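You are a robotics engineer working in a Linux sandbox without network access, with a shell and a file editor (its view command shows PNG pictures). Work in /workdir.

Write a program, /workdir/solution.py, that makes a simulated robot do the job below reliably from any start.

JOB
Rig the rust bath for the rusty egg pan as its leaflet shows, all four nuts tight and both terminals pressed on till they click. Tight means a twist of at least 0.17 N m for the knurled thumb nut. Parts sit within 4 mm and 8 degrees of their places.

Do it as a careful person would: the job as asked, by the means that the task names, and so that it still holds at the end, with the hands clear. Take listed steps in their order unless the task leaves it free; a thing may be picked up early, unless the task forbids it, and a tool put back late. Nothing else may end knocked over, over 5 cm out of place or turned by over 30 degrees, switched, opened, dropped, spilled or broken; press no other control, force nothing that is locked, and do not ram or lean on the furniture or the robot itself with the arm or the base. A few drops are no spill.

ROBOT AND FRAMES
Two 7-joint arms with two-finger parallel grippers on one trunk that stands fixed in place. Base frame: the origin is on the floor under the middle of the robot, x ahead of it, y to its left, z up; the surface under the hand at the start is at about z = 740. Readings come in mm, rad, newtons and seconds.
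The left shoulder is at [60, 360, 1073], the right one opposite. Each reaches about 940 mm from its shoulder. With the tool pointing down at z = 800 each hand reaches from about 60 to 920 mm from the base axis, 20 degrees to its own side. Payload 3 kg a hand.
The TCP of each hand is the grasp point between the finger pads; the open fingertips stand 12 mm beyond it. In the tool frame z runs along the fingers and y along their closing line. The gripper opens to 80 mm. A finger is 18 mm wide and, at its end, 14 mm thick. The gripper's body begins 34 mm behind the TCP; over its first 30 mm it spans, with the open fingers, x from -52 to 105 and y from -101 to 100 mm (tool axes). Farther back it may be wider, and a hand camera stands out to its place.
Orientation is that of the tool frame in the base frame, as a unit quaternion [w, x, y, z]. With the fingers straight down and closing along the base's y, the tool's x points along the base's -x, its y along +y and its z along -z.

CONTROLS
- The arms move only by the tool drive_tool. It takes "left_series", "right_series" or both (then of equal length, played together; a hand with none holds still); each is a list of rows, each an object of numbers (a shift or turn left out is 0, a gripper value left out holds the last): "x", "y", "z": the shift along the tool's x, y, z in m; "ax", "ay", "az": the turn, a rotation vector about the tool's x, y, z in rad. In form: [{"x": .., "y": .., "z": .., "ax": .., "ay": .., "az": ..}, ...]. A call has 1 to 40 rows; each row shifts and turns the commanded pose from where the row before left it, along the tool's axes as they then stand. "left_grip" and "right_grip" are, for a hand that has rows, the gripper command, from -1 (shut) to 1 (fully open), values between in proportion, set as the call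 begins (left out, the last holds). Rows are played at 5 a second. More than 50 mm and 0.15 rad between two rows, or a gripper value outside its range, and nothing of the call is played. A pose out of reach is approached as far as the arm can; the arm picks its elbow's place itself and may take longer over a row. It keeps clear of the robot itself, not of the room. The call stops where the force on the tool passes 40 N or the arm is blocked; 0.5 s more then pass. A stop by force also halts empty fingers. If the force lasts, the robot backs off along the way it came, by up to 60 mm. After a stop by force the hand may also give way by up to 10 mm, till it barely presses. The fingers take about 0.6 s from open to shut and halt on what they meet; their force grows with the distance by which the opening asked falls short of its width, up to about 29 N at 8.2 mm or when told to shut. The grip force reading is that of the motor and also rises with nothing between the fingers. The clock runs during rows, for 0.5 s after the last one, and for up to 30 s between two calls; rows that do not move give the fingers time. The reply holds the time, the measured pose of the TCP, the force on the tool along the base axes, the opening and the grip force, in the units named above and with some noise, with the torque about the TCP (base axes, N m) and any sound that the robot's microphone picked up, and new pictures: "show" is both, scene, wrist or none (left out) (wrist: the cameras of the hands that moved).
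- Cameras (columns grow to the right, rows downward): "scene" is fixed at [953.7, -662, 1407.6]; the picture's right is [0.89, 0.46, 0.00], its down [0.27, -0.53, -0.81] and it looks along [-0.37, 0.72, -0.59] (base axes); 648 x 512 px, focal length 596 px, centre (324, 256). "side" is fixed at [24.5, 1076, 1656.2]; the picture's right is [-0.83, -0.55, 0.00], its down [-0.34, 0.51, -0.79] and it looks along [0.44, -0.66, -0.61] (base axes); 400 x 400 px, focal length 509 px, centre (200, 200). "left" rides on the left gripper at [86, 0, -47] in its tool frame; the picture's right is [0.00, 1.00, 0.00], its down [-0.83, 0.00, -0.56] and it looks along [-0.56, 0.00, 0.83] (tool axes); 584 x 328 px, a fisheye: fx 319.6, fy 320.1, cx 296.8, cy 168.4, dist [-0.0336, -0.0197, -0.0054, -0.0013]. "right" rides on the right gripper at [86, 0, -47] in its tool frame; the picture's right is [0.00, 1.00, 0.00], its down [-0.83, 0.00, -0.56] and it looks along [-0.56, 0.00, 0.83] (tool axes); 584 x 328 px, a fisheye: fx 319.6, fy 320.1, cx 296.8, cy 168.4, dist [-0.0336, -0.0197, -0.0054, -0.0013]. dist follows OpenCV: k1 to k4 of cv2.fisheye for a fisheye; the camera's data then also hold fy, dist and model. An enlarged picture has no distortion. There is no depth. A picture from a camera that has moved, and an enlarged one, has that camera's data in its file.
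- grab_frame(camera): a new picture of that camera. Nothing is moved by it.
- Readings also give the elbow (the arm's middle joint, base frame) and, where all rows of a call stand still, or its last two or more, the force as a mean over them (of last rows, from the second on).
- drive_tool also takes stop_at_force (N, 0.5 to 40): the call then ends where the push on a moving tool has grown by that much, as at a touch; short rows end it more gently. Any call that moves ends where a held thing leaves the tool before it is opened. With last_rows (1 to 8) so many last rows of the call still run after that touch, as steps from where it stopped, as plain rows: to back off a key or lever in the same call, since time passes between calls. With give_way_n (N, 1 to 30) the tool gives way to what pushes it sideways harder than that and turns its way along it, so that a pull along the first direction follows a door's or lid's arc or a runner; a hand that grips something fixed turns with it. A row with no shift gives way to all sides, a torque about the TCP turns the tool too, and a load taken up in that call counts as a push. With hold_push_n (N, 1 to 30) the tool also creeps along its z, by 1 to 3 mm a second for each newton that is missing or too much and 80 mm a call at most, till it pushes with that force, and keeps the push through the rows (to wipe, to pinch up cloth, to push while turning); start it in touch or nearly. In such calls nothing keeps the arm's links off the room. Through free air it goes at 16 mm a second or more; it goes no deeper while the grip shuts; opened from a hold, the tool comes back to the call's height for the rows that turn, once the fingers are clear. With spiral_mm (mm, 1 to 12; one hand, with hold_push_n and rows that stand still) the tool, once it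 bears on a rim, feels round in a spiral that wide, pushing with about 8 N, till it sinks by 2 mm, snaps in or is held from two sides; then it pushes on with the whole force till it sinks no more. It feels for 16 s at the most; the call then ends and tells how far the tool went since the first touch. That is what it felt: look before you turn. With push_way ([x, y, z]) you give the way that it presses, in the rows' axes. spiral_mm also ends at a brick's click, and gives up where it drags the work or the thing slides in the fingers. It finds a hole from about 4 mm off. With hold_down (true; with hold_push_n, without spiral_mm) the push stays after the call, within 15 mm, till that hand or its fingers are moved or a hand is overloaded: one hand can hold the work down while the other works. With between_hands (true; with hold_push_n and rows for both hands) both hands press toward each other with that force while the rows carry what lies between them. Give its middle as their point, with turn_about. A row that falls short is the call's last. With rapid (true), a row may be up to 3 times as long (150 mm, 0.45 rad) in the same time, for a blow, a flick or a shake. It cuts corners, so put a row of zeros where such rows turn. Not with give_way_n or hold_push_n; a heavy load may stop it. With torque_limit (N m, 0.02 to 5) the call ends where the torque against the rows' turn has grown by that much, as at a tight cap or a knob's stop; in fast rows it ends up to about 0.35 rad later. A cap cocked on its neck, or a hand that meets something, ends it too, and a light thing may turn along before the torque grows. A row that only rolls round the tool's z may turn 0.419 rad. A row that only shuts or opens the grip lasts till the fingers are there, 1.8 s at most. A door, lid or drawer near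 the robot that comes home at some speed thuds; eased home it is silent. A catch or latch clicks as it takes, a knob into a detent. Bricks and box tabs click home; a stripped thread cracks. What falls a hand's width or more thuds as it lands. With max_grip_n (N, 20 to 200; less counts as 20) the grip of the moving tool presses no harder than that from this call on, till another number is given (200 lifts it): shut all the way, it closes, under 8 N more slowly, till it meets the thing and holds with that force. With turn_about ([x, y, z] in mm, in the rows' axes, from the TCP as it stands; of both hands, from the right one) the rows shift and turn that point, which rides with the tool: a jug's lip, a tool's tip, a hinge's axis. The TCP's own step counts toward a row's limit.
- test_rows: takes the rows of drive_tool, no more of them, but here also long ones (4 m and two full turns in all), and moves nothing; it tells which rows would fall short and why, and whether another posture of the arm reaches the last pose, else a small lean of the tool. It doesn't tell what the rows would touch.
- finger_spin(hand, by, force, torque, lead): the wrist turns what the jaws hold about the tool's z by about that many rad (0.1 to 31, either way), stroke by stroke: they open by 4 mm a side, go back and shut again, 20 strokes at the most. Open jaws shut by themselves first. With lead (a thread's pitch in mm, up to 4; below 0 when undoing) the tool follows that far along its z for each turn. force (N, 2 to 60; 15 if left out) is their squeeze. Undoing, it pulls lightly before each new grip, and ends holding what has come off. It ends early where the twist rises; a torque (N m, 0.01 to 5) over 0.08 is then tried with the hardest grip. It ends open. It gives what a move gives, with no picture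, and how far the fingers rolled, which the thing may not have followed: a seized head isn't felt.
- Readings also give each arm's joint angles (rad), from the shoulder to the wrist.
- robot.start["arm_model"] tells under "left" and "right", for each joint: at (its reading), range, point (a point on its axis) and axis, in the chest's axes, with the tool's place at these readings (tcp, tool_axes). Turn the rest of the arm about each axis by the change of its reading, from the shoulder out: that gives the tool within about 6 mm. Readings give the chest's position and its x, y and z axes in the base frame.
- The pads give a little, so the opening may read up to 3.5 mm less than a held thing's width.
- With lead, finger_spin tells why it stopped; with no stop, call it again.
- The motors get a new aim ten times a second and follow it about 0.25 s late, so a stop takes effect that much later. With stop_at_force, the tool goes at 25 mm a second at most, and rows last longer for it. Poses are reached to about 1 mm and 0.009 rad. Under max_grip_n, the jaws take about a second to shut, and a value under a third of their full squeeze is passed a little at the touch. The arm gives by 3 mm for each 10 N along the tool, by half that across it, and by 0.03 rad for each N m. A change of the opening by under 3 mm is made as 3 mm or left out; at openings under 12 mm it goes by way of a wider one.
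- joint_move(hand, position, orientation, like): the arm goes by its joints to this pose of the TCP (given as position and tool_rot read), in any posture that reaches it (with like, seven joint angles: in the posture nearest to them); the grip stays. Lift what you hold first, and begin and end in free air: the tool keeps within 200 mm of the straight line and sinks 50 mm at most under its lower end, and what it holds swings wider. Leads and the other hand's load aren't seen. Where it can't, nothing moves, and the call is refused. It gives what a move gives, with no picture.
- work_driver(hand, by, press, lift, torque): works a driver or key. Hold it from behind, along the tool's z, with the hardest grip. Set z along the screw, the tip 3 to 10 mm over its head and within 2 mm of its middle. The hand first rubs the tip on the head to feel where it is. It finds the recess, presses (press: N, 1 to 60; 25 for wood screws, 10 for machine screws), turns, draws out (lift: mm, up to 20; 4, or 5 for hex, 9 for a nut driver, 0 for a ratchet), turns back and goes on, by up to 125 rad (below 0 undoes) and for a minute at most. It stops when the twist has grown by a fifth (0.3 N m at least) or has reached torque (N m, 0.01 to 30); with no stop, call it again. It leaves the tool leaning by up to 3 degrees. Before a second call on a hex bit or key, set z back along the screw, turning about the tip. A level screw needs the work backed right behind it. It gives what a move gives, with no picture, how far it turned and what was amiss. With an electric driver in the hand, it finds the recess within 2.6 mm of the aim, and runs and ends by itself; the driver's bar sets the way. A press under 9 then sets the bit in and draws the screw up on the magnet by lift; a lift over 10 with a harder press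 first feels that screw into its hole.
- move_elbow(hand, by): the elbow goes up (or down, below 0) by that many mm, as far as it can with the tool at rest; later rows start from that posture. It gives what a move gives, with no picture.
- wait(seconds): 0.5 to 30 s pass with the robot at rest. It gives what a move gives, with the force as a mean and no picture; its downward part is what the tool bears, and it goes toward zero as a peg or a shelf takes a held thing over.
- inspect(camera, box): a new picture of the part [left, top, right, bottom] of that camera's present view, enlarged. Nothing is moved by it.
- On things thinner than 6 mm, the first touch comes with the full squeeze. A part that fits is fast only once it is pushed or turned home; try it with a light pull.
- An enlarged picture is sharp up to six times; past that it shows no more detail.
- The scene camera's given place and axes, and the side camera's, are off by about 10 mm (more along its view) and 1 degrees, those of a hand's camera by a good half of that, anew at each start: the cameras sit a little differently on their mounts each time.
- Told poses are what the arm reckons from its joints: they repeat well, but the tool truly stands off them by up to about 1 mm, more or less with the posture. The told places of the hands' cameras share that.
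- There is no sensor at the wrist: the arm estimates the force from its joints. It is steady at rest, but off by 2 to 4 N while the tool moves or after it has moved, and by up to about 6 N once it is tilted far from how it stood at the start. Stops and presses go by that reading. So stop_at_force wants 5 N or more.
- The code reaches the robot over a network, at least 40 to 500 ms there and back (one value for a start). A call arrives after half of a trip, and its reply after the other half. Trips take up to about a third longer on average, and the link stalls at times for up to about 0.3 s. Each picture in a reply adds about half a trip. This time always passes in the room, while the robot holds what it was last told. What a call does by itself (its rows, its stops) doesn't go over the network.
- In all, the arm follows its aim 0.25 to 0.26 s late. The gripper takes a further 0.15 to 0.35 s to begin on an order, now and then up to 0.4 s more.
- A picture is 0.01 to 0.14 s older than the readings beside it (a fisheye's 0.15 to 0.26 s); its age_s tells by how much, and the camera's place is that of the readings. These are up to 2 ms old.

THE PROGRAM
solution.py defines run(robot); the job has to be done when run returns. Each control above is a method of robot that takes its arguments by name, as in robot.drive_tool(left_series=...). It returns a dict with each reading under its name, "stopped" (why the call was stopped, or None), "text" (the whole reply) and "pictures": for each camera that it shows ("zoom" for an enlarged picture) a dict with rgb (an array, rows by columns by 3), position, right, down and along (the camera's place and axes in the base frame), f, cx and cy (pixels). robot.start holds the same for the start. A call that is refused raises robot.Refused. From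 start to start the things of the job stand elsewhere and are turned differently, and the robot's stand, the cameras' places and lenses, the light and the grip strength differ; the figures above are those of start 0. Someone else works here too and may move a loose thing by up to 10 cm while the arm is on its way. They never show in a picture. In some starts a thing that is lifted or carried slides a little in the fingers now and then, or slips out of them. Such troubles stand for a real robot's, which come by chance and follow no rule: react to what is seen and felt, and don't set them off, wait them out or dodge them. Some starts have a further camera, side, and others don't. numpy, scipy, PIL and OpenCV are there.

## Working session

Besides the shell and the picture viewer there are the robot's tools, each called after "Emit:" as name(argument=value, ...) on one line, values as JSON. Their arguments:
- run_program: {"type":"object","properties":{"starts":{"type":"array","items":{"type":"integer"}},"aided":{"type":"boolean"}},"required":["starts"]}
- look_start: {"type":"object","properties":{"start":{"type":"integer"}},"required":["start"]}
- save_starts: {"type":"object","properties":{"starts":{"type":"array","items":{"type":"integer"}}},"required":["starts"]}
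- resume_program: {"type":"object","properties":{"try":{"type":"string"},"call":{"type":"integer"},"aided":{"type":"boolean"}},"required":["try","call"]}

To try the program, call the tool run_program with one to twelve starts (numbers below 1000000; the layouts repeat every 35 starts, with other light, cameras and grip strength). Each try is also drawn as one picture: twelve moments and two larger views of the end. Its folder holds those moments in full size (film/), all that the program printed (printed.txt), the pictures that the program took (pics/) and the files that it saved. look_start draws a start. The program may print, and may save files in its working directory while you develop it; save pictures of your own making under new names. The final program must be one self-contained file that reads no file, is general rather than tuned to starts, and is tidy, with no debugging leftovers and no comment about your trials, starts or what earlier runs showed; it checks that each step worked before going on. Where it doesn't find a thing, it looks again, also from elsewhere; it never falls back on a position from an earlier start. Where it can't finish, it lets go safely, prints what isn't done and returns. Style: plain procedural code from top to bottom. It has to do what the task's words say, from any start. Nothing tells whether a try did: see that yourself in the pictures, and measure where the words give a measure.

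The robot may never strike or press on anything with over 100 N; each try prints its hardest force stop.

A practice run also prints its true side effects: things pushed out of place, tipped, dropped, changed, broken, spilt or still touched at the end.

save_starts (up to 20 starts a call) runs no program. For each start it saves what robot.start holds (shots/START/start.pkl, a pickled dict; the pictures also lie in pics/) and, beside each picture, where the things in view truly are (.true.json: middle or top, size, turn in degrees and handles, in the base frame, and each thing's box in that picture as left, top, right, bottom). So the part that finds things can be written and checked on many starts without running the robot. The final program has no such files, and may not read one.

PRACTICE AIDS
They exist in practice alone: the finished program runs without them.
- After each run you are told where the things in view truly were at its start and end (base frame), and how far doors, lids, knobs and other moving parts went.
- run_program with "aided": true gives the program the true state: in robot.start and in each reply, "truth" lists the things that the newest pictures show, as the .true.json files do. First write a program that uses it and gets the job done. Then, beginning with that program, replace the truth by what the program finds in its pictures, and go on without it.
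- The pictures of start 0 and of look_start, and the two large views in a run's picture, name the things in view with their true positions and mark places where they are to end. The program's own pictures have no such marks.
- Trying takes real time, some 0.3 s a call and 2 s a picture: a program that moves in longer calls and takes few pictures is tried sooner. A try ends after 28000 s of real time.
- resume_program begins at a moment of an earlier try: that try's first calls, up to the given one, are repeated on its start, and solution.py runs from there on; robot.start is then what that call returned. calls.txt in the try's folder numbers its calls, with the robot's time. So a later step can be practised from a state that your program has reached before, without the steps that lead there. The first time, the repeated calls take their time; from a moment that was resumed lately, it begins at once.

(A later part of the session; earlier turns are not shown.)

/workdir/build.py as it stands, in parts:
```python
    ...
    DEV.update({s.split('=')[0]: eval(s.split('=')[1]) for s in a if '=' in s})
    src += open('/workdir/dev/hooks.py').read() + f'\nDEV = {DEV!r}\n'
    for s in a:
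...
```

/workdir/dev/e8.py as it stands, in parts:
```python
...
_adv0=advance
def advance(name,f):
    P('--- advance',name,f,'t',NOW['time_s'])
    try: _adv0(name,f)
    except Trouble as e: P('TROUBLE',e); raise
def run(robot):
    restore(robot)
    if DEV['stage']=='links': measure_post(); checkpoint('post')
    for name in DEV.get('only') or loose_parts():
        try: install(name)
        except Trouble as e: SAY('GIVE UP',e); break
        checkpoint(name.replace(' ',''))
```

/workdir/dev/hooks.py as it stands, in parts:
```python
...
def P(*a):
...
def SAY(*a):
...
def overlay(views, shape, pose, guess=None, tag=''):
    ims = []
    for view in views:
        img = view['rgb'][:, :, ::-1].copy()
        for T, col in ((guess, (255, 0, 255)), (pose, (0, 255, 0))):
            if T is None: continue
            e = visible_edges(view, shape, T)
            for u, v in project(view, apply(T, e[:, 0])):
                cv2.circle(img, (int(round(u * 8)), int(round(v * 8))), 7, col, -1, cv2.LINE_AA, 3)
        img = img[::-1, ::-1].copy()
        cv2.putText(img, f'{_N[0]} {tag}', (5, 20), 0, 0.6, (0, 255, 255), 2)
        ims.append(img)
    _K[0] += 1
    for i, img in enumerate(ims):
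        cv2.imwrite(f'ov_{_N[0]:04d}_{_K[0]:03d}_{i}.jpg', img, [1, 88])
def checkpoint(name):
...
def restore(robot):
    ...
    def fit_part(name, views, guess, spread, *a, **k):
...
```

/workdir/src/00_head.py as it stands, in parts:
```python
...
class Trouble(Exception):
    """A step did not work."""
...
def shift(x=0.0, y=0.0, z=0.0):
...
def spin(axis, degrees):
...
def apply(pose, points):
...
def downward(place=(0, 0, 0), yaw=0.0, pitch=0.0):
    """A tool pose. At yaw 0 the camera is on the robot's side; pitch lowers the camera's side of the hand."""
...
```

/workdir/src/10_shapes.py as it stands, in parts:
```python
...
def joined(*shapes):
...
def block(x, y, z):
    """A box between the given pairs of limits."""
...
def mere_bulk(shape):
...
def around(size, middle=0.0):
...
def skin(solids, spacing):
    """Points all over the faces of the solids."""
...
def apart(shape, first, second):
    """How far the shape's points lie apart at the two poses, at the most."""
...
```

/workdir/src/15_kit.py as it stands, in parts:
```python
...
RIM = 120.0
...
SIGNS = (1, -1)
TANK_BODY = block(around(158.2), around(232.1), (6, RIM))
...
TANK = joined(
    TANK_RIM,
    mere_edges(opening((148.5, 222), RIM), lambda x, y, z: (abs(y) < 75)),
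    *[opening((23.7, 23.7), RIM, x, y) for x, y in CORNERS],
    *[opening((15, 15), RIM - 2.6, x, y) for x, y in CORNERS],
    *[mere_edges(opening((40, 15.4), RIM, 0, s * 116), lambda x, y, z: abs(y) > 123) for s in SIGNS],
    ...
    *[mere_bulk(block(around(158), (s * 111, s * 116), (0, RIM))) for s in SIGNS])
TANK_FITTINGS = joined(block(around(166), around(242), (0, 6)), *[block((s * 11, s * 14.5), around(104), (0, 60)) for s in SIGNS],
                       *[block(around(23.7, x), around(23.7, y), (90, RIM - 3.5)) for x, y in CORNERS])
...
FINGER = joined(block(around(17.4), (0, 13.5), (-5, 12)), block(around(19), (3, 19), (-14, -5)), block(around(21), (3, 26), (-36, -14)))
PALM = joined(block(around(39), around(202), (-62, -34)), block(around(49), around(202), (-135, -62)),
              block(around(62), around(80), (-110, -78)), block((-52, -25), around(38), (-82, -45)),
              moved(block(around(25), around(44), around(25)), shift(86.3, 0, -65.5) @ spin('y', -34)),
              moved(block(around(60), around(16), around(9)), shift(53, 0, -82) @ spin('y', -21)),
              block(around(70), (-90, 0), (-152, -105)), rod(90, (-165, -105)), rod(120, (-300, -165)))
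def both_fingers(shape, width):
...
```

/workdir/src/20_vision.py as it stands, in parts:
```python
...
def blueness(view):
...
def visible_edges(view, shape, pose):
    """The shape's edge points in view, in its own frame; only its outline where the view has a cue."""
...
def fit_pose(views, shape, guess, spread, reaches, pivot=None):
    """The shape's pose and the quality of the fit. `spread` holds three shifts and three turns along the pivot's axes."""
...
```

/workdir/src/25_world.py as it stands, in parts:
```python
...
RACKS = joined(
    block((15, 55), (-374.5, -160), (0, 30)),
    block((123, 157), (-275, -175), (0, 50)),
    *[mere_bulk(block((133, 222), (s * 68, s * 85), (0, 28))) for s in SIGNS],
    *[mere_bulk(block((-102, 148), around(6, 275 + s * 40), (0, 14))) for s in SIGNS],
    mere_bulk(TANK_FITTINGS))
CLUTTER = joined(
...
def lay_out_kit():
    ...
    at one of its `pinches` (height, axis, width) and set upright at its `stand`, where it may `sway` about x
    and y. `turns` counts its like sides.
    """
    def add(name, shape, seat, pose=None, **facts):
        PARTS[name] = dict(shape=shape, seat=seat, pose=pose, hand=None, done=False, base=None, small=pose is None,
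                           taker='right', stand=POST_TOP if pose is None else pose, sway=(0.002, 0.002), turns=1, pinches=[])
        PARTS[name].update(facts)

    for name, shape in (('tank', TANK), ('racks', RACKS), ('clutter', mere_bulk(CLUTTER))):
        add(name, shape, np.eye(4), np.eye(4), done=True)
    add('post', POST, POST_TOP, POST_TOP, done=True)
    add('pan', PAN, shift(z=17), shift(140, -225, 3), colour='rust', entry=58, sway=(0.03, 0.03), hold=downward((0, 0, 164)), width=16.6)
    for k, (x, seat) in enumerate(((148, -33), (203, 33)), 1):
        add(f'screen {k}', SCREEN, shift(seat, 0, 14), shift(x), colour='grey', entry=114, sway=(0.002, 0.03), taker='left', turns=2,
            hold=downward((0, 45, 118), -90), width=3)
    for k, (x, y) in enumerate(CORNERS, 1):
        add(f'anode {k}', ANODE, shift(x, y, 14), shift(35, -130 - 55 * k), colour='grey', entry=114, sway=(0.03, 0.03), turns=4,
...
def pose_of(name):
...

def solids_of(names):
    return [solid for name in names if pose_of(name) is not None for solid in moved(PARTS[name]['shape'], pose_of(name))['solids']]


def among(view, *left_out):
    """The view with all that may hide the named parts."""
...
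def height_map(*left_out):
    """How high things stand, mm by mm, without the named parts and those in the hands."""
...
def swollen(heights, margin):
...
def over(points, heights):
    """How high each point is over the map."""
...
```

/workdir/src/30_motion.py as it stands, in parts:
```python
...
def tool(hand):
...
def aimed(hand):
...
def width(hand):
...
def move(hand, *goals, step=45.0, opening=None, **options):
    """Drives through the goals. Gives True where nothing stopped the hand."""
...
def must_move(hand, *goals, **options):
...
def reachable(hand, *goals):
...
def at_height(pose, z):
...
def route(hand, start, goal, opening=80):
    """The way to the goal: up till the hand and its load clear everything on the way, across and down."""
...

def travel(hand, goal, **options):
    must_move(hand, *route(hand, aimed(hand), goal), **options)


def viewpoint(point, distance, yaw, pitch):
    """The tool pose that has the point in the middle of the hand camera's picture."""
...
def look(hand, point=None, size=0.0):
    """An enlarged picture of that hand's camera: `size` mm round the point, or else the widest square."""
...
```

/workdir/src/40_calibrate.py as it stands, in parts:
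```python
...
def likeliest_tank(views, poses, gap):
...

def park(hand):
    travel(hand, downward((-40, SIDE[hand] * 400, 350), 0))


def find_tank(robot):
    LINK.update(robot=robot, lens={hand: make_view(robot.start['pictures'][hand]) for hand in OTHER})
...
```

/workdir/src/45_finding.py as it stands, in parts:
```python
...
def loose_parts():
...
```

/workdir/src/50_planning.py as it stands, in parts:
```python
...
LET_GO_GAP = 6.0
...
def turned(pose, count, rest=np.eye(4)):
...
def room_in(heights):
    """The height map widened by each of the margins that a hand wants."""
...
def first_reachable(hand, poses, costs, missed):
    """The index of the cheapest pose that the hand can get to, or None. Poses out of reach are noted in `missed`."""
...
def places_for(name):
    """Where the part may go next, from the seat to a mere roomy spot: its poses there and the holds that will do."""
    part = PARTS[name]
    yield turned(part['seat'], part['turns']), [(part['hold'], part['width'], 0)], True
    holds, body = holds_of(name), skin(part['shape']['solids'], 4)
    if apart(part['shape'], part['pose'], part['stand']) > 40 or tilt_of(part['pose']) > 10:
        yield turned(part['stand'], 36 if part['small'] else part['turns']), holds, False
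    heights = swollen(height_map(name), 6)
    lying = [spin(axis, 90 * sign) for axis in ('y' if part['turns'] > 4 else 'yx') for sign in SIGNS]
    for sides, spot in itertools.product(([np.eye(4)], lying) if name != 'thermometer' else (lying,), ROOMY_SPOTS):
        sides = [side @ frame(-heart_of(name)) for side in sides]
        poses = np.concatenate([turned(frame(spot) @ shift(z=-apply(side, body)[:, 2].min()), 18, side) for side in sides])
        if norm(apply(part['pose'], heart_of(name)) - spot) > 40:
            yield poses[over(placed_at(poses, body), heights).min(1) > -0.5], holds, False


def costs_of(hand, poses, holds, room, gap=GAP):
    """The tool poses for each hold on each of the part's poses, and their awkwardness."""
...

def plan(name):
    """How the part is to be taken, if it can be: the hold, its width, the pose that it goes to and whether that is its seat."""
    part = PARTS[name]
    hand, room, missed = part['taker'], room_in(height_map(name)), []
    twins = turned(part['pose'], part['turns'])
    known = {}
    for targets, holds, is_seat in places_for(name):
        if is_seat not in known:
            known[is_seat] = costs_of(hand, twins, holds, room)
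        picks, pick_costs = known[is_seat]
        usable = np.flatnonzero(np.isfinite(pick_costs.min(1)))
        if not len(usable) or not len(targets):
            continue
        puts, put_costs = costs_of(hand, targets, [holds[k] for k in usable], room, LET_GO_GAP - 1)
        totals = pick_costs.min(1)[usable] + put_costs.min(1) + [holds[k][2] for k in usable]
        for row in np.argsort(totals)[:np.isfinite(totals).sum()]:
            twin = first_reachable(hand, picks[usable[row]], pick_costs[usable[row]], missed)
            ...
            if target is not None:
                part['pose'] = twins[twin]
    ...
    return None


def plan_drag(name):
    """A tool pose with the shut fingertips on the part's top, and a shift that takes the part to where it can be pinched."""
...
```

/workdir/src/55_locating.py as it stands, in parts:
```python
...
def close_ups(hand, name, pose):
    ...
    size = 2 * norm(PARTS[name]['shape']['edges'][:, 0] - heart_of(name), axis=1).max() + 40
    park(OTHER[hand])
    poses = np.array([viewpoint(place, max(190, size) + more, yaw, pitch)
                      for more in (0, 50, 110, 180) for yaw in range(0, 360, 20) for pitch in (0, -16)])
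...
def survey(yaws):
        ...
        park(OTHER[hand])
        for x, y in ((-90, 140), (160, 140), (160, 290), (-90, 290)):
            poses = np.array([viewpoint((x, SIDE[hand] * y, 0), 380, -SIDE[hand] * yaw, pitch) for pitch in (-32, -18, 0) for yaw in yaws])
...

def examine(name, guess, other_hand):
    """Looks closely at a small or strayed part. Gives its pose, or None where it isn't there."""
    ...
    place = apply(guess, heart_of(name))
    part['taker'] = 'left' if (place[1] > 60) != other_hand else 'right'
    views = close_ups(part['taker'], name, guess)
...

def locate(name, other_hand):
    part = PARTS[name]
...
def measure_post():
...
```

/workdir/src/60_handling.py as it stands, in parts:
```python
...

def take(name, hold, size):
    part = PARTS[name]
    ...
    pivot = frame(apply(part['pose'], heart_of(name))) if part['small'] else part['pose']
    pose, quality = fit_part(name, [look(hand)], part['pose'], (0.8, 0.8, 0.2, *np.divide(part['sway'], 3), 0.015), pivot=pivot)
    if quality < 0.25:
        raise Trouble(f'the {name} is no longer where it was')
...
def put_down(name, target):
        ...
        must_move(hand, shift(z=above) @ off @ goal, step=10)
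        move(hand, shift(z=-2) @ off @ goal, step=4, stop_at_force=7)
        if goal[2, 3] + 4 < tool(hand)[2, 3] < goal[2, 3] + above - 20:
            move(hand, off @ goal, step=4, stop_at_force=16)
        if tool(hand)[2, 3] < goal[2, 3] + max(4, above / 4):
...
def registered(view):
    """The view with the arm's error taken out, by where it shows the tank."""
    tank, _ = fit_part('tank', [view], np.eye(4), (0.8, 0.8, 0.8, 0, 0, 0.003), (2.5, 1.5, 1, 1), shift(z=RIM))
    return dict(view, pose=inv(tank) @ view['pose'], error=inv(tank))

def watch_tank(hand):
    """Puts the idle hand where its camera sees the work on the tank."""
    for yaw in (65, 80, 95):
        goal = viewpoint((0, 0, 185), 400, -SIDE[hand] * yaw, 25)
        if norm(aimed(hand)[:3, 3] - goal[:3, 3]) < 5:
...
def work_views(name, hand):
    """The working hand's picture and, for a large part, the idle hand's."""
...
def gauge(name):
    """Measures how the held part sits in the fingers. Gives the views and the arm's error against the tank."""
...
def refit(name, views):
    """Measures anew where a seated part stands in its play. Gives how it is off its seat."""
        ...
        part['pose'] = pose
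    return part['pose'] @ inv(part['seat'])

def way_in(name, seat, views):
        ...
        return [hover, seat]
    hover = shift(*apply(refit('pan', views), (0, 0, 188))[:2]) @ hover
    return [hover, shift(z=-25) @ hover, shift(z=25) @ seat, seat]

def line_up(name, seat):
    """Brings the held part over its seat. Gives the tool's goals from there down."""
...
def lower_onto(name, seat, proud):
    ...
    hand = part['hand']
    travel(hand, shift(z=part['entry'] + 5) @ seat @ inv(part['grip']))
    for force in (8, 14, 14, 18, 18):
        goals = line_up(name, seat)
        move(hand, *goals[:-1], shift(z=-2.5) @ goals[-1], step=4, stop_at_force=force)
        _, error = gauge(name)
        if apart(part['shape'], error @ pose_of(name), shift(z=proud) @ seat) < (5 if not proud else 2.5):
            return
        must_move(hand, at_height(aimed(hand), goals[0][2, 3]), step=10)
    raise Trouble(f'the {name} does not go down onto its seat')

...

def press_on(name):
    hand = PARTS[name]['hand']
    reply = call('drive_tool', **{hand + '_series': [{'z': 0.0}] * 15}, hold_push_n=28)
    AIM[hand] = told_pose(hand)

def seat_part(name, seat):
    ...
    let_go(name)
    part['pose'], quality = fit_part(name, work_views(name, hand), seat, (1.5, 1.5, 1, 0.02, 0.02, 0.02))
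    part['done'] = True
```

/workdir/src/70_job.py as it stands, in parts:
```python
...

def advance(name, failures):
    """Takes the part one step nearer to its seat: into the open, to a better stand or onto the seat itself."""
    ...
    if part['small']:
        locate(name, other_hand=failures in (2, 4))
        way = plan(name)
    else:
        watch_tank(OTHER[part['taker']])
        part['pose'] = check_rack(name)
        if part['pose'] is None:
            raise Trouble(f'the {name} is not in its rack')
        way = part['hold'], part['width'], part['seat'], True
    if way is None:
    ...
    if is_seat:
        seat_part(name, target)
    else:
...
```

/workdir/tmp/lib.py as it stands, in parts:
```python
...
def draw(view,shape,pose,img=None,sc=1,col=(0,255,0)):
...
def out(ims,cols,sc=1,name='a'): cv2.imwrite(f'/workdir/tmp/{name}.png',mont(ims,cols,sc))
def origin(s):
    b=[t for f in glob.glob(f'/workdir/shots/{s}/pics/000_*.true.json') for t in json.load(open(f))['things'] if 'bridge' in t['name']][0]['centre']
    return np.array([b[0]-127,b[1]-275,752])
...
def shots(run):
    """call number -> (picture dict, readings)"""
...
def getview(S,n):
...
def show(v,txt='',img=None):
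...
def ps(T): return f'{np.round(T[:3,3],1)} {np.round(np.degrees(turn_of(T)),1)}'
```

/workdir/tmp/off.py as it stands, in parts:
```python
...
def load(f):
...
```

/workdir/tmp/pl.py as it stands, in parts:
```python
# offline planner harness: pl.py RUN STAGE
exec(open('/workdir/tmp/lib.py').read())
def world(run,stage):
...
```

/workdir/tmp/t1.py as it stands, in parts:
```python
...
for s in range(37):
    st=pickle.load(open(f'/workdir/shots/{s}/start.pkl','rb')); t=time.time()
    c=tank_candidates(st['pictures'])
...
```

```bash
cd /workdir && cat > tmp/w14.py <<'E'
exec(open('/workdir/tmp/pl.py').read().split("if __name__")[0])
world('020_start4','nut1')
L=pickle.load(open('runs/020_start4/log.pkl','rb'))
for n,c,a,r in L:
    if (588<=n<=604 or 659<=n) and c=='drive_tool':
        NOW.update(r); print(n,list(a),'L',ps(tool('left')),r['left_joint angles'],'R',ps(tool('right'))[:22],r['stopped'])
    if n in (596,664): print(r['text'][-600:])
    if n in (606,607,620): print(r['text'])
S=shots('020_start4')
for n in (423,426,429,445,448,454,516,519,564):
    v=getview(S,n); T,q=fit_part('tank',[v],np.eye(4),(0.8,0.8,0.8,0,0,0.003),(2.5,1.5,1,1),shift(z=RIM)); print(n,round(q,2),len(visible_edges(among(v,'tank'),TANK,np.eye(4))))
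E
python3 tmp/w14.py | cut -c1-330
```

```text
588 [] L [-59.4 -90.5 181.3] [ -89.1 -154.7   -0.9] [-0.953, -0.625, 1.761, 2.234, 0.771, 0.967, -0.723] R [ -40.8 -400.5  349.4] None
589 [] L [-59.7 -90.1 221.1] [ -89.  -154.5   -0.4] [-0.871, -0.588, 1.642, 2.211, 0.702, 1.042, -0.686] R [ -40.8 -400.5  349.4] None
590 [] L [ -28.  -252.    23.4] [ -45.1 -172.6   -0.4] [-1.401, -1.145, 2.194, 1.6, 1.079, 1.026, -0.087] R [ -40.8 -400.6  349.4] None
592 [] L [ -26.8 -252.8   23.1] [ -44.2 -172.8   -0.4] [-1.405, -1.148, 2.192, 1.593, 1.079, 1.028, -0.079] R [ -40.9 -400.5  349.4] None
593 ['stop_at_force'] L [ -27.1 -253.5   15.2] [ -44.2 -172.8   -0.4] [-1.41, -1.162, 2.203, 1.585, 1.087, 1.019, -0.079] R [ -40.9 -400.4  349.5] None
594 ['left_grip'] L [ -27.2 -253.6   15.2] [ -44.2 -172.8   -0.4] [-1.41, -1.162, 2.203, 1.585, 1.087, 1.021, -0.079] R [ -40.8 -400.5  349.4] None
595 [] L [ -27.3 -252.9   72.8] [ -44.2 -172.8   -0.4] [-1.363, -1.075, 2.128, 1.625, 1.03, 1.087, -0.065] R [ -40.8 -400.5  349.4] None
596 [] L [ -27.2 -252.9  155.6] [ -44.1 -172.4   -0.5] [-1.316, -0.969, 2.025, 1.625, 0.939, 1.206, -0.03] R [ -41.  -400.3  349.5] None
3 (row 3: the arm would meet the other arm; short by 24.0 mm and 0.0 rad)
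right_position: [418.4, -346.4, 1101.6]
right_tool_rot: [0.0, -0.002, 1.0, 0.0]
right_ft_force: [-2.1, -0.7, -1.1]
right_wrist_torque: [-0.08, -0.36, 0.31]
right_gripper_width: 29.6
right_finger_force: 0.2
right_joint angles: [-0.04, -0.62, 0.066, 2.578, 0.044, 1.182, -0.005]
right_elbow: [-56.2, -349.8, 1378.1]
left joints allow a turn about the tool's z of: [0.0, -0.175]
chest position: [-0.2, 0.0, 1072.9]
chest axes: [[1.0, 0.0, 0.0001], [0.0, 1.0, -0.0001], [-0.0001, 0.0001, 1.0]]
stops so far: 1, the hardest at 40 N
597 ['right_grip'] L [ -27.  -253.2  155.4] [ -44.1 -172.4   -0.5] [-1.316, -0.969, 2.025, 1.623, 0.939, 1.206, -0.03] R [ -40.9 -400.5  349.4] None
598 [] L [ -27.1 -253.2  155.4] [ -44.1 -172.4   -0.5] [-1.316, -0.969, 2.025, 1.623, 0.939, 1.206, -0.03] R [ -40.8 -400.5  389.3] None
599 [] L [ -27.1 -253.2  155.4] [ -44.1 -172.4   -0.5] [-1.316, -0.969, 2.025, 1.623, 0.939, 1.206, -0.03] R [ -40.5 -400.2  350.3] None
601 ['left_grip'] L [ -30.3 -232.4  121.3] [115.6 137.6  -0.2] [-1.33, -0.888, 2.14, 1.759, 0.881, 1.011, -0.937] R [ -40.5 -400.3  350.3] None
604 ['left_grip'] L [ -46.8 -260.5  120.9] [-31.2 177.2  -0.2] [-1.223, -1.086, 1.967, 1.672, 1.086, 1.171, 0.789] R [ -40.5 -400.3  350.4] None
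every row is in reach
left hand would fall short: row 1 (row 1: the arm would meet the other arm; short by 52.0 mm and 0.0 rad; another posture of the arm reaches the last pose)
left hand would fall short: row 1, 2 (row 1: the arm would meet the other arm; short by 60.0 mm and 0.0 rad; another posture of the arm reaches the last pose)
659 ['left_grip'] L [ -23.8 -253.5   52.3] [  15.5 -159.5    3.2] [-1.728, -0.965, 2.473, 1.485, 0.935, 1.204, 0.607] R [ -40.5 -400.3  350.4] None
661 ['stop_at_force'] L [ -24.4 -253.    17.3] [  15.5 -159.5    3.2] [-1.742, -1.03, 2.494, 1.463, 0.97, 1.169, 0.586] R [ -40.5 -400.2  350.4] None
662 ['left_grip'] L [ -24.4 -253.1   17.3] [  15.7 -159.5    2.5] [-1.742, -1.033, 2.492, 1.456, 0.965, 1.178, 0.595] R [ -40.5 -400.2  350.4] None
663 [] L [ -24.6 -253.5   62.7] [  15.7 -159.5    2.5] [-1.709, -0.96, 2.445, 1.484, 0.935, 1.232, 0.614] R [ -40.5 -400.2  350.3] None
664 [] L [  -3.8 -263.   120.8] [  27.7 -159.     3.7] [-1.997, -0.771, 2.813, 1.466, 0.59, 1.138, 0.922] R [ -40.4 -400.3  350.4] None
ow 5: the arm would meet the other arm; short by 8.0 mm and 0.052 rad)
right_position: [419.0, -346.4, 1102.5]
right_tool_rot: [0.0, -0.002, 1.0, 0.001]
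right_ft_force: [-0.7, -1.3, -1.3]
right_wrist_torque: [-0.01, -0.15, 0.15]
right_gripper_width: 38.5
right_finger_force: 0.1
right_joint angles: [-0.278, -0.642, 0.276, 2.573, 0.176, 1.197, -0.124]
right_elbow: [-55.0, -303.9, 1373.9]
left joints allow a turn about the tool's z of: [4.538, 0.0]
chest position: [0.0, -0.2, 1072.9]
chest axes: [[1.0, 0.0, -0.0001], [0.0, 1.0, 0.0001], [0.0001, -0.0001, 1.0]]
stops so far: 1, the hardest at 40 N
665 [] L [  -3.9 -262.9  121. ] [  27.5 -159.1    3.5] [-1.997, -0.771, 2.812, 1.466, 0.59, 1.138, 0.922] R [ -40.5 -400.2  350.4] None
666 [] L [ -24.  -253.8   25.3] [  16.3 -159.3    3.3] [-1.742, -1.014, 2.494, 1.468, 0.963, 1.175, 0.6] R [ -40.5 -400.3  350.3] None
668 [] L [ -23.8 -254.    25.5] [  16.3 -159.3    3.3] [-1.742, -1.014, 2.494, 1.466, 0.962, 1.175, 0.6] R [ -40.5 -400.2  350.4] None
669 ['stop_at_force'] L [ -24.1 -253.9   17.3] [  15.7 -159.4    3.2] [-1.747, -1.03, 2.499, 1.457, 0.967, 1.171, 0.59] R [ -40.6 -400.2  350.4] None
670 ['left_grip'] L [ -24.  -253.8   17.3] [  15.7 -159.5    3.2] [-1.745, -1.031, 2.498, 1.457, 0.967, 1.171, 0.59] R [ -40.5 -400.2  350.4] None
671 [] L [ -24.6 -253.4   75.8] [  15.8 -159.2    2.8] [-1.705, -0.935, 2.436, 1.492, 0.929, 1.246, 0.62] R [ -40.4 -400.2  350.4] None
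672 [] L [ -24.1 -252.8  122.3] [  15.8 -159.2    3. ] [-1.904, -0.752, 2.716, 1.522, 0.651, 1.183, 0.75] R [ -40.5 -400.1  350.4] None
673 ['right_grip'] L [ -24.  -252.9  121.9] [  15.8 -159.2    2.8] [-1.904, -0.754, 2.714, 1.522, 0.651, 1.185, 0.75] R [ -40.4 -400.2  349.9] None
674 [] L [ -24.  -252.9  121.9] [  15.8 -159.2    2.8] [-1.904, -0.754, 2.714, 1.522, 0.651, 1.185, 0.75] R [ -40.7 -400.4  389.6] None
423 0.88 69
426 0.63 68
429 0.88 72
445 0.69 17
448 0.68 19
454 0.77 29
516 0.42 78
519 0.47 66
564 0.32 41
```

```bash
cd /workdir && cat > tmp/w15.py <<'E'
exec(open('/workdir/tmp/lib.py').read())
for s in range(35):
    o=origin(s); th={}
    for f in glob.glob(f'/workdir/shots/{s}/pics/000_*.true.json'):
        for t in json.load(open(f))['things']:
            if 'nut' in t['name'] or 'therm' in t['name']: th[tuple(t['centre'])]=t['name']
    st=pickle.load(open(f'shots/{s}/start.pkl','rb'))
    d=lambda p,sy: int(np.hypot(o[0]+p[0]-60,o[1]+p[1]-sy))
    print(s,o[:2].astype(int),'R>(58,90)',d((58,90),-360),'L>post',d((140,-335),360),'L>bridge',d((127,230),360),*[('T' if 'therm' in n else 'n')+str((np.array(c)-o).round().astype(int)).replace(' ',',').replace(',,',',').replace(',,',',').replace('[,','[') for c,n in th.items()], np.round(st['chest position'][:2]))
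E
python3 tmp/w15.py
```

```text
0 [560 105] R>(58,90) 787 L>post 870 L>bridge 627 T[180,-148,12] n[-54,-274,8] n[119,-41,8] n[208,-224,8] [-0.  0.]
1 [460 155] R>(58,90) 758 L>post 763 L>bridge 527 T[47,-396,12] n[206,-179,8] n[97,-205,8] n[-14,-250,8] [ 0. -0.]
2 [510 105] R>(58,90) 752 L>post 834 L>bridge 577 T[186,-225,12] n[141,-389,8] n[1,-218,8] n[91,-235,8] [-0.  0.]
3 [510 155] R>(58,90) 789 L>post 799 L>bridge 577 T[209,-395,12] n[-33,-340,8] n[81,-269,8] n[118,-340,8] [-0. -0.]
4 [460  55] R>(58,90) 681 L>post 837 L>bridge 532 T[193,-360,12] n[76,-158,8] n[-31,-254,8] n[-55,-415,8] [-0. -0.]
5 [510 155] R>(58,90) 789 L>post 799 L>bridge 577 T[211,-253,12] n[-67,-433,0] n[33,-390,8] n[-104,-281,8] [ 0. -0.]
6 [460 155] R>(58,90) 758 L>post 763 L>bridge 527 T[81,-433,28] n[83,-338,8] n[-102,-213,8] n[-15,-413,8] [-0. -0.]
7 [460 155] R>(58,90) 758 L>post 763 L>bridge 527 T[-72,-406,12] n[-126,52,-1] n[215,-162,8] n[92,-293,8] [0. 0.]
8 [510   5] R>(58,90) 681 L>post 907 L>bridge 590 T[-61,-247,12] n[3,-332,8] n[226,-184,8] n[-34,-377,8] [ 0. -0.]
9 [460 105] R>(58,90) 719 L>post 799 L>bridge 527 T[171,-142,12] n[-47,-172,8] n[-85,-405,8] n[-52,-254,8] [-0. -0.]
10 [560  55] R>(58,90) 752 L>post 905 L>bridge 631 T[42,-385,12] n[85,-205,8] n[-129,-283,0] n[95,-324,8] [0. 0.]
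11 [560  55] R>(58,90) 752 L>post 905 L>bridge 631 T[117,-139,12] n[61,-397,8] n[87,-216,8] n[201,-303,8] [-0.  0.]
12 [510 155] R>(58,90) 789 L>post 799 L>bridge 577 T[181,-296,12] n[-128,-267,0] n[-10,-397,8] n[-5,-161,8] [ 0. -0.]
13 [510   5] R>(58,90) 681 L>post 907 L>bridge 590 T[107,-295,12] n[99,-155,8] n[105,-378,8] n[-32,-295,8] [-0.  0.]
14 [460  55] R>(58,90) 681 L>post 837 L>bridge 532 T[187,-228,12] n[77,-175,8] n[-72,-202,8] n[97,-339,8] [ 0. -0.]
15 [460 155] R>(58,90) 758 L>post 763 L>bridge 527 T[180,-406,12] n[-106,-397,8] n[215,-171,8] n[69,-395,8] [0. 0.]
16 [510 105] R>(58,90) 752 L>post 834 L>bridge 577 T[-92,-350,12] n[-126,-117,-1] n[-88,-416,8] n[64,-393,8] [0. 0.]
17 [560  55] R>(58,90) 752 L>post 905 L>bridge 631 T[-37,-325,12] n[101,-215,8] n[-25,-221,8] n[-130,-120,0] [-0. -0.]
18 [460  55] R>(58,90) 681 L>post 837 L>bridge 532 T[223,-348,12] n[83,-239,8] n[-13,-350,8] n[97,-434,0] [-0. -0.]
19 [360  55] R>(58,90) 619 L>post 776 L>bridge 433 T[84,-183,12] n[77,-322,8] n[225,-153,8] n[2,-367,8] [-0. -0.]
20 [460  55] R>(58,90) 681 L>post 837 L>bridge 532 T[223,-375,12] n[-114,-114,8] n[74,-299,8] n[132,-308,8] [0. 0.]
21 [510 105] R>(58,90) 752 L>post 834 L>bridge 577 T[102,-343,12] n[-34,-306,8] n[203,-177,8] n[82,-284,8] [ 0. -0.]
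22 [510 155] R>(58,90) 789 L>post 799 L>bridge 577 T[-5,-194,12] n[180,-335,8] n[-6,-417,8] n[107,-402,8] [-0. -0.]
23 [510 105] R>(58,90) 752 L>post 834 L>bridge 577 T[203,-176,12] n[-129,-352,0] n[-52,-415,8] n[169,-383,8] [ 0. -0.]
24 [460   5] R>(58,90) 645 L>post 876 L>bridge 541 T[207,-190,12] n[-64,-404,8] n[-126,-69,0] n[-25,-222,8] [0. 0.]
25 [460 105] R>(58,90) 719 L>post 799 L>bridge 527 T[-41,-262,12] n[29,-398,8] n[124,-140,8] n[2,-267,8] [-0.  0.]
26 [460  55] R>(58,90) 681 L>post 837 L>bridge 532 T[209,-302,12] n[-61,-303,8] n[71,-279,8] n[48,-392,8] [-0. -0.]
27 [460  55] R>(58,90) 681 L>post 837 L>bridge 532 T[195,-183,12] n[85,-416,8] n[-37,-331,8] n[-85,-239,8] [-0. -0.]
28 [460 105] R>(58,90) 719 L>post 799 L>bridge 527 T[8,-405,12] n[-25,-349,8] n[-127,-243,0] n[-3,-205,8] [-0. -0.]
29 [560  55] R>(58,90) 752 L>post 905 L>bridge 631 T[165,-370,12] n[-33,159,8] n[79,-272,8] n[120,-408,8] [0. 0.]
30 [560 205] R>(58,90) 860 L>post 806 L>bridge 631 T[183,-290,12] n[-50,-155,8] n[180,-222,8] n[99,-286,8] [-0.  0.]
31 [460  55] R>(58,90) 681 L>post 837 L>bridge 532 T[98,-347,12] n[114,-144,8] n[44,-409,8] n[120,-65,8] [ 0. -0.]
32 [510 105] R>(58,90) 752 L>post 834 L>bridge 577 T[1,-384,12] n[-86,-247,8] n[60,-398,8] n[73,-264,8] [ 0. -0.]
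33 [510 205] R>(58,90) 828 L>post 766 L>bridge 581 T[54,-392,12] n[78,-161,8] n[-112,-12,8] n[196,-277,8] [0. 0.]
34 [560  55] R>(58,90) 752 L>post 905 L>bridge 631 T[185,-320,12] n[75,-186,8] n[224,-188,8] n[-4,-335,8] [0. 0.]
```

```bash
cd /workdir && cat > tmp/w16.py <<'E'
exec(open('/workdir/tmp/pl.py').read().split("if __name__")[0])
world('020_start4','nut1')
S=shots('020_start4'); ims=[]
FOOT=block(around(166),around(242),(0,6))
for ns in ((478,),(481,),(491,),(494,),(491,494),(478,481)):
    views=[getview(S,n) for n in ns]
    t=time.time()
    grid=[shift(x,y)@spin('z',a) for x in range(-48,49,6) for y in range(-48,49,6) for a in range(-21,22,3)]
    T=likeliest_tank(views,grid,4)[0]
    vs=[among(v,'tank','racks') for v in views]
    T1,q1=fit_pose([dict(v,cue=blueness(v)) for v in vs],TANK_BODY,T,(5,5,0.5,0,0,0.04),(8,5,3,2))
    T2,q2=fit_pose(vs,TANK,T1,(2,2,0.5,0,0,0.02),(2,1.5,1,1))
    T3,q3=fit_pose(vs,joined(TANK,FOOT),T1,(2,2,0.5,0,0,0.02),(2,1.5,1,1))
    print(ns,ps(T),'|',ps(T1),round(q1,2),'|',ps(T2),round(q2,2),'|',ps(T3),round(q3,2),round(time.time()-t,1))
    if len(ns)==1: ims.append(show(views[0],ns,draw(vs[0],joined(TANK,FOOT),T3)))
out(ims,4,.55)
E
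python3 tmp/w16.py
```

```text
(478,) [6. 6. 0.] [0. 0. 0.] | [ 6.4  5.9 -0. ] [0.  0.  1.5] 0.69 | [ 6.8  5.5 -0. ] [0.  0.  1.6] 0.31 | [ 6.2  5.5 -0. ] [0.  0.  1.6] 0.38 0.4
(481,) [ 6. 12.  0.] [0. 0. 3.] | [6.1 8.  0. ] [0.  0.  1.5] 0.94 | [6.4 7.4 0. ] [0.  0.  1.4] 0.46 | [6.5 7.4 0. ] [0.  0.  1.4] 0.34 0.4
(491,) [0. 0. 0.] [0. 0. 0.] | [-2.  -3.4 -0. ] [0.  0.  1.4] 0.7 | [-1.5 -2.4  0. ] [0.  0.  1.4] 0.55 | [-1.5 -2.4  0. ] [0.  0.  1.4] 0.29 0.4
(494,) [6. 0. 0.] [0. 0. 3.] | [ 7.4 -2.3 -0. ] [0.  0.  1.6] 0.92 | [ 7.8 -3.  -0. ] [0.  0.  1.5] 0.37 | [ 7.8 -2.1 -0. ] [0.  0.  1.5] 0.4 0.4
(491, 494) [12.  0.  0.] [0. 0. 3.] | [12.8 -2.4  0. ] [0.  0.  1.8] 0.49 | [12.3 -2.  -0.1] [0.  0.  1.4] 0.23 | [13.7 -2.  -0. ] [0.  0.  1.3] 0.24 0.7
(478, 481) [6. 6. 0.] [0. 0. 0.] | [6.3 5.9 0.1] [0.  0.  1.5] 0.59 | [6.5 5.7 0.1] [0.  0.  1.4] 0.32 | [6.3 5.6 0. ] [0.  0.  1.5] 0.31 0.7
```

View /workdir/tmp/a.png

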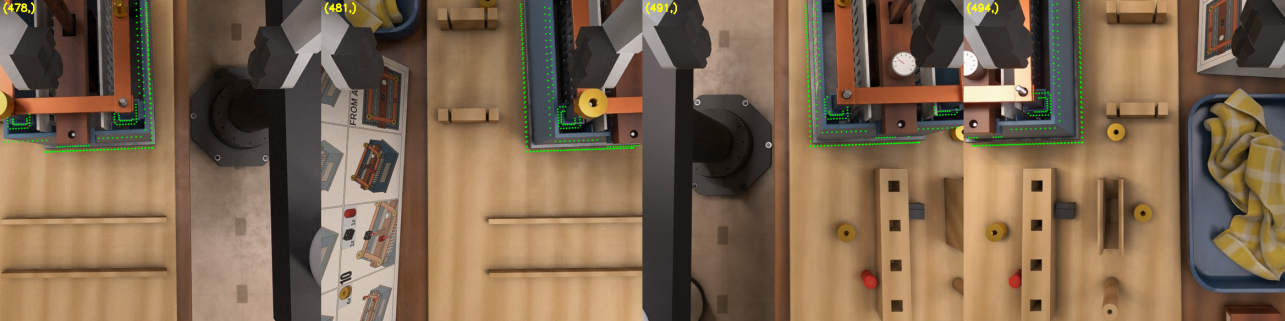

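```bash
cd /workdir && sed -i 's/for v in vs\],TANK_BODY,T,/for v in vs],joined(TANK_BODY,FOOT),T,/; s/T2,q2=fit_pose(vs,TANK,T1,(2,2,0.5,0,0,0.02),(2,1.5,1,1))/T2,q2=fit_pose(vs,TANK,T1,(2,2,0.5,0,0,0.02),(4,3,2,1.5,1,1))/' tmp/w16.py && python3 tmp/w16.py
```

```text
(478,) [6. 6. 0.] [0. 0. 0.] | [8.1 1.1 0. ] [ 0.   0.  -0.1] 0.4 | [7.8 0.6 0. ] [0.  0.  0.5] 0.35 | [8.2 1.5 0. ] [0.  0.  0.1] 0.36 0.4
(481,) [ 6. 12.  0.] [0. 0. 3.] | [ 3.4 11.   0. ] [0.  0.  3.1] 0.16 | [ 3.2 11.   0. ] [0. 0. 3.] 0.28 | [ 3.4 10.9  0. ] [0.  0.  3.1] 0.24 0.4
(491,) [0. 0. 0.] [0. 0. 0.] | [2.  2.2 0. ] [0.  0.  1.4] 0.81 | [1.5 1.5 0. ] [0.  0.  1.4] 0.66 | [2.7 2.6 0. ] [0.  0.  1.5] 0.65 0.4
(494,) [6. 0. 0.] [0. 0. 3.] | [2.3 3.2 0. ] [0.  0.  1.6] 0.92 | [2.8 2.3 0. ] [0.  0.  1.5] 0.89 | [2.9 2.4 0. ] [0.  0.  1.4] 0.66 0.4
(491, 494) [12.  0.  0.] [0. 0. 3.] | [17.   3.5  0. ] [0.  0.  1.7] 0.42 | [16.9  2.3  0. ] [0.  0.  1.8] 0.27 | [16.6  3.2  0. ] [0.  0.  1.6] 0.41 0.7
(478, 481) [6. 6. 0.] [0. 0. 0.] | [ 1.   1.8 -0. ] [0.  0.  0.6] 0.46 | [1.9 1.5 0. ] [0.  0.  1.5] 0.58 | [ 0.8  2.  -0. ] [0. 0. 1.] 0.5 0.7
```

```bash
cd /workdir && python3 - <<'E'
def sub(p,*pairs):
    s=open(p).read()
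    for a,b in pairs:
        assert a in s,(p,a)
        s=s.replace(a,b)
    open(p,'w').write(s)
sub('src/15_kit.py',
("TANK_FITTINGS = joined(block(around(166), around(242), (0, 6)), *[block","TANK_FOOT = block(around(166), around(242), (0, 6))\nTANK_FITTINGS = joined(TANK_FOOT, *[block"))
sub('src/25_world.py',
("""(0, 14))) for s in SIGNS],
    mere_bulk(TANK_FITTINGS))""","(0, 14))) for s in SIGNS])"),
("(('tank', TANK), ('racks', RACKS)","(('tank', joined(TANK, mere_bulk(TANK_FITTINGS))), ('racks', RACKS)"),
("def solids_of(names):","""def on_tank(pose):
    return PARTS['tank']['pose'] @ pose


def solids_of(names):"""))
sub('src/30_motion.py',
('''def travel(hand, goal, **options):
    must_move(hand, *route(hand, aimed(hand), goal), **options)
''','''def travel(hand, goal, opening=None):
    """Goes to the goal, slowly and ready to stop where the hand comes down near something."""
    points = apply(goal, skin(both_fingers(FINGER, opening or width(hand))['solids'] + PALM['solids'], 10))
    wary = 6 - over(points, swollen(height_map(), 9)).min()
    must_move(hand, *route(hand, aimed(hand), shift(z=max(wary, 0)) @ goal), opening=opening)
    if wary > 0:
        must_move(hand, goal, step=6, stop_at_force=12)


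def park(hand):
    goal = inv(BASE[hand]) @ downward((400, SIDE[hand] * 580, 1100))
    if norm(aimed(hand)[:3, 3] - goal[:3, 3]) > 20:
        travel(hand, goal)
'''))
sub('src/40_calibrate.py',
('''def park(hand):
    travel(hand, downward((-40, SIDE[hand] * 400, 350), 0))


''',''))
open('src/40_calibrate.py','a').write('''

def follow_tank(hand):
    """Looks whether the tank has been pushed. What is seated on it goes along."""
    old, views = PARTS['tank']['pose'], []
    for yaw, pitch in ((30, -20), (100, -10)):
        travel(hand, old @ viewpoint((0, 0, 80), 400, -SIDE[hand] * yaw, pitch))
        views.append(among(look(hand), 'tank'))
    grid = [old @ shift(x, y) @ spin('z', turn) for x in range(-96, 97, 8) for y in range(-96, 97, 8) for turn in range(-16, 17, 4)]
    fits = []
    for guess in [old] + likeliest_tank(views, grid, 5)[:3]:
        guess, _ = fit_pose([dict(view, cue=blueness(view)) for view in views], joined(TANK_BODY, TANK_FOOT), guess,
                            (5, 5, 0, 0, 0, 0.04), (10, 7, 5, 3, 2))
        fits.append(fit_pose(views, TANK, guess, (2, 2, 0, 0, 0, 0.02), (4, 3, 2, 1.5, 1, 1)))
    new, quality = max(fits, key=lambda fit: fit[1])
    if quality > 0.45 and apart(TANK, old, new) > 1.5:
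        for name, part in PARTS.items():
            if part['done'] and name not in ('racks', 'clutter', 'post'):
                part['pose'] = new @ inv(old) @ part['pose']
''')
sub('src/50_planning.py',
("""            continue
        if reachable(""","""            continue
        park(OTHER[hand])
        if reachable("""),
("yield turned(part['seat'], part['turns'])","yield turned(on_tank(part['seat']), part['turns'])"))
s=open('src/50_planning.py').read()
old=s[s.index("def plan(name)"):s.index("def plan_drag")]
new='''def hands_for(name):
    return PARTS[name]['taker'], OTHER[PARTS[name]['taker']]


def plan(name):
    """How the part is to be taken, if it can be: the hold, its width, the pose that it goes to and whether that is its seat."""
    part = PARTS[name]
    room, twins = room_in(height_map(name)), turned(part['pose'], part['turns'])
    known, missed = {}, {'left': [], 'right': []}
    for (targets, holds, is_seat), hand in ((place, hand) for place in places_for(name) for hand in hands_for(name)):
        if (hand, is_seat) not in known:
            known[hand, is_seat] = costs_of(hand, twins, holds, room)
        picks, pick_costs = known[hand, is_seat]
        usable = np.flatnonzero(np.isfinite(pick_costs.min(1)))
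        if not len(usable) or not len(targets):
            continue
        puts, put_costs = costs_of(hand, targets, [holds[k] for k in usable], room, LET_GO_GAP - 1)
        totals = pick_costs.min(1)[usable] + put_costs.min(1) + [holds[k][2] for k in usable]
        for row in np.argsort(totals)[:np.isfinite(totals).sum()]:
            twin = first_reachable(hand, picks[usable[row]], pick_costs[usable[row]], missed[hand])
            target = None if twin is None else first_reachable(hand, puts[row], put_costs[row], missed[hand])
            if target is not None:
                part.update(pose=twins[twin], taker=hand)
                return *holds[usable[row]][:2], targets[target], is_seat
    return None


'''
open('src/50_planning.py','w').write(s.replace(old,new))
sub('src/55_locating.py',
("    park(OTHER[hand])\n    poses = np.array([viewpoint(place","    poses = np.array([viewpoint(place"),
("        park(OTHER[hand])\n        for x, y","        for x, y"),
("def examine(name, guess, other_hand):","def examine(name, guess):"),
("'left' if (place[1] > 60) != other_hand else 'right'","'left' if apply(BASE['right'], place)[1] > 150 else 'right'"),
("def locate(name, other_hand):","def locate(name):"),("examine(name, guess, other_hand)","examine(name, guess)"))
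s=open('src/60_handling.py').read()
sub('src/60_handling.py',
("""(0.8, 0.8, 0.2, *np.divide(part['sway'], 3), 0.015), pivot=pivot)
    if quality < 0.25:""","""(1.5, 1.5, 0.2, *np.divide(part['sway'], 3), 0.015), pivot=pivot)
    if 0 < quality < 0.25:"""),
("move(hand, shift(z=-2) @ off @ goal, step=4, stop_at_force=7)","lower(hand, shift(z=-1.5) @ off @ goal, force=7)"),
("move(hand, off @ goal, step=4, stop_at_force=16)","lower(hand, off @ goal, force=16)"),
("""    tank, _ = fit_part('tank', [view], np.eye(4), (0.8, 0.8, 0.8, 0, 0, 0.003), (2.5, 1.5, 1, 1), shift(z=RIM))
    return dict(view, pose=inv(tank) @ view['pose'], error=inv(tank))""",
"""    tank, _ = fit_part('tank', [view], PARTS['tank']['pose'], (0.8, 0.8, 0.8, 0, 0, 0.003), (2.5, 1.5, 1, 1), on_tank(shift(z=RIM)))
    error = on_tank(inv(tank))
    return dict(view, pose=error @ view['pose'], error=error)"""),
("goal = viewpoint((0, 0, 185), 400, -SIDE[hand] * yaw, 25)","goal = on_tank(viewpoint((0, 0, 185), 400, -SIDE[hand] * yaw, 25))"),
("return part['pose'] @ inv(part['seat'])","return part['pose'] @ inv(on_tank(part['seat']))"),
("""    hover = shift(*apply(refit('pan', views), (0, 0, 188))[:2]) @ hover
""","""    handle = apply(PARTS['tank']['pose'], (0, 0, 188))
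    hover = shift(*(apply(refit('pan', views), handle) - handle)[:2]) @ hover
"""),
("""    travel(hand, shift(z=part['entry'] + 5) @ seat @ inv(part['grip']))
    for force in (8, 14, 14, 18, 18):
        goals = line_up(name, seat)
        move(hand, *goals[:-1], shift(z=-2.5) @ goals[-1], step=4, stop_at_force=force)
        _, error = gauge(name)
        if apart(part['shape'], error @ pose_of(name), shift(z=proud) @ seat) < (5 if not proud else 2.5):
            return
        must_move(hand, at_height(aimed(hand), goals[0][2, 3]), step=10)
""","""    for forces in ((8, 14), (14, 18, 18)):
        travel(hand, shift(z=part['entry'] + 5) @ on_tank(seat) @ inv(part['grip']))
        for force in forces:
            goals = line_up(name, on_tank(seat))
            lower(hand, *goals[:-1], shift(z=proud - 2.5) @ goals[-1], force=force)
            _, error = gauge(name)
            found = error @ pose_of(name)
            if apart(part['shape'], found, shift(z=proud) @ on_tank(seat)) < 5 and found[2, 3] < seat[2, 3] + proud + 1.8:
                return
            must_move(hand, at_height(aimed(hand), goals[0][2, 3]), step=10)
        follow_tank(hand)
"""),
("work_views(name, hand), seat, (1.5","work_views(name, hand), on_tank(seat), (1.5"),
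("""            return


def press_on""","""            return
    raise Trouble(f'the {name} does not come tight')


def press_on"""),
("def take(name, hold, size):",'''def lower(hand, *goals, force):
    """Goes down through the goals till something is felt, in short rows at the end."""
    if move(hand, *goals[:-1], shift(z=6) @ goals[-1], step=5, stop_at_force=force):
        move(hand, goals[-1], step=2, stop_at_force=force)


def take(name, hold, size):'''))
sub('src/70_job.py',
("def advance(name, failures):",'''def choose_hand(name):
    """Picks a hand that reaches both the rack and the seat of a large part, and sets the other one to watch."""
    part = PARTS[name]
    for hand in hands_for(name):
        watch_tank(OTHER[hand])
        pick, put = part['stand'] @ part['hold'], on_tank(part['seat']) @ part['hold']
        if reachable(hand, *route(hand, aimed(hand), pick), shift(z=part['entry'] + 60) @ put, put):
            part['taker'] = hand
            return
    raise Trouble(f'neither hand can carry the {name} to its seat')


def advance(name):'''),
("locate(name, other_hand=failures in (2, 4))","locate(name)"),
("        watch_tank(OTHER[part['taker']])\n","        choose_hand(name)\n"),
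("part['width'], part['seat'], True","part['width'], on_tank(part['seat']), True"),
("seat_part(name, target)","seat_part(name, inv(PARTS['tank']['pose']) @ target)"),
("advance(name, failures)","advance(name)"))
s=open('dev/e8.py').read()
s=s.replace("def advance(name,f):","def advance(name):").replace("name,f,'t'","name,'t'").replace("_adv0(name,f)","_adv0(name)")
i=s.index("def run(robot)")
open('dev/hooks.py','a').write(s[:i]+'''_ft0=follow_tank
def follow_tank(hand):
    _ft0(hand); P('follow_tank',ps(PARTS['tank']['pose']))
_in0=install
def install(name):
    _in0(name); checkpoint(name.replace(' ',''))
''')
open('dev/e8.py','w').write('''def run(robot):
    restore(robot)
    if DEV['stage']=='links': measure_post(); checkpoint('post')
    for name in DEV.get('only') or loose_parts():
        try: install(name)
        except Trouble as e: SAY('GIVE UP',e); break
''')
E
grep -n "def fit_tank" -A8 src/40_calibrate.py | head -12; ./build.py dev ovq=0.3
```

```text
31:def fit_tank(views, base, mount, rough):
32-    """Fits the tank's frame and the camera's mount together to the tank and the finger pads in the views."""
33-    pads = both_fingers(PAD, 80)
34-    darks = [dict(view, cue=darkness(view), blockers=[]) for view in views]
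35-    views = [dict(view, blockers=moved(both_fingers(FINGER, 80), view['told_tool'])['solids']) for view in views]
36-    views = [dict(view, cue=blueness(view)) for view in views] if rough else views
37-
38-    def unpack(x):
39-        return base @ frame(x[:3], (0, 0, x[3])), mount @ frame(x[4:7], x[7:])
```

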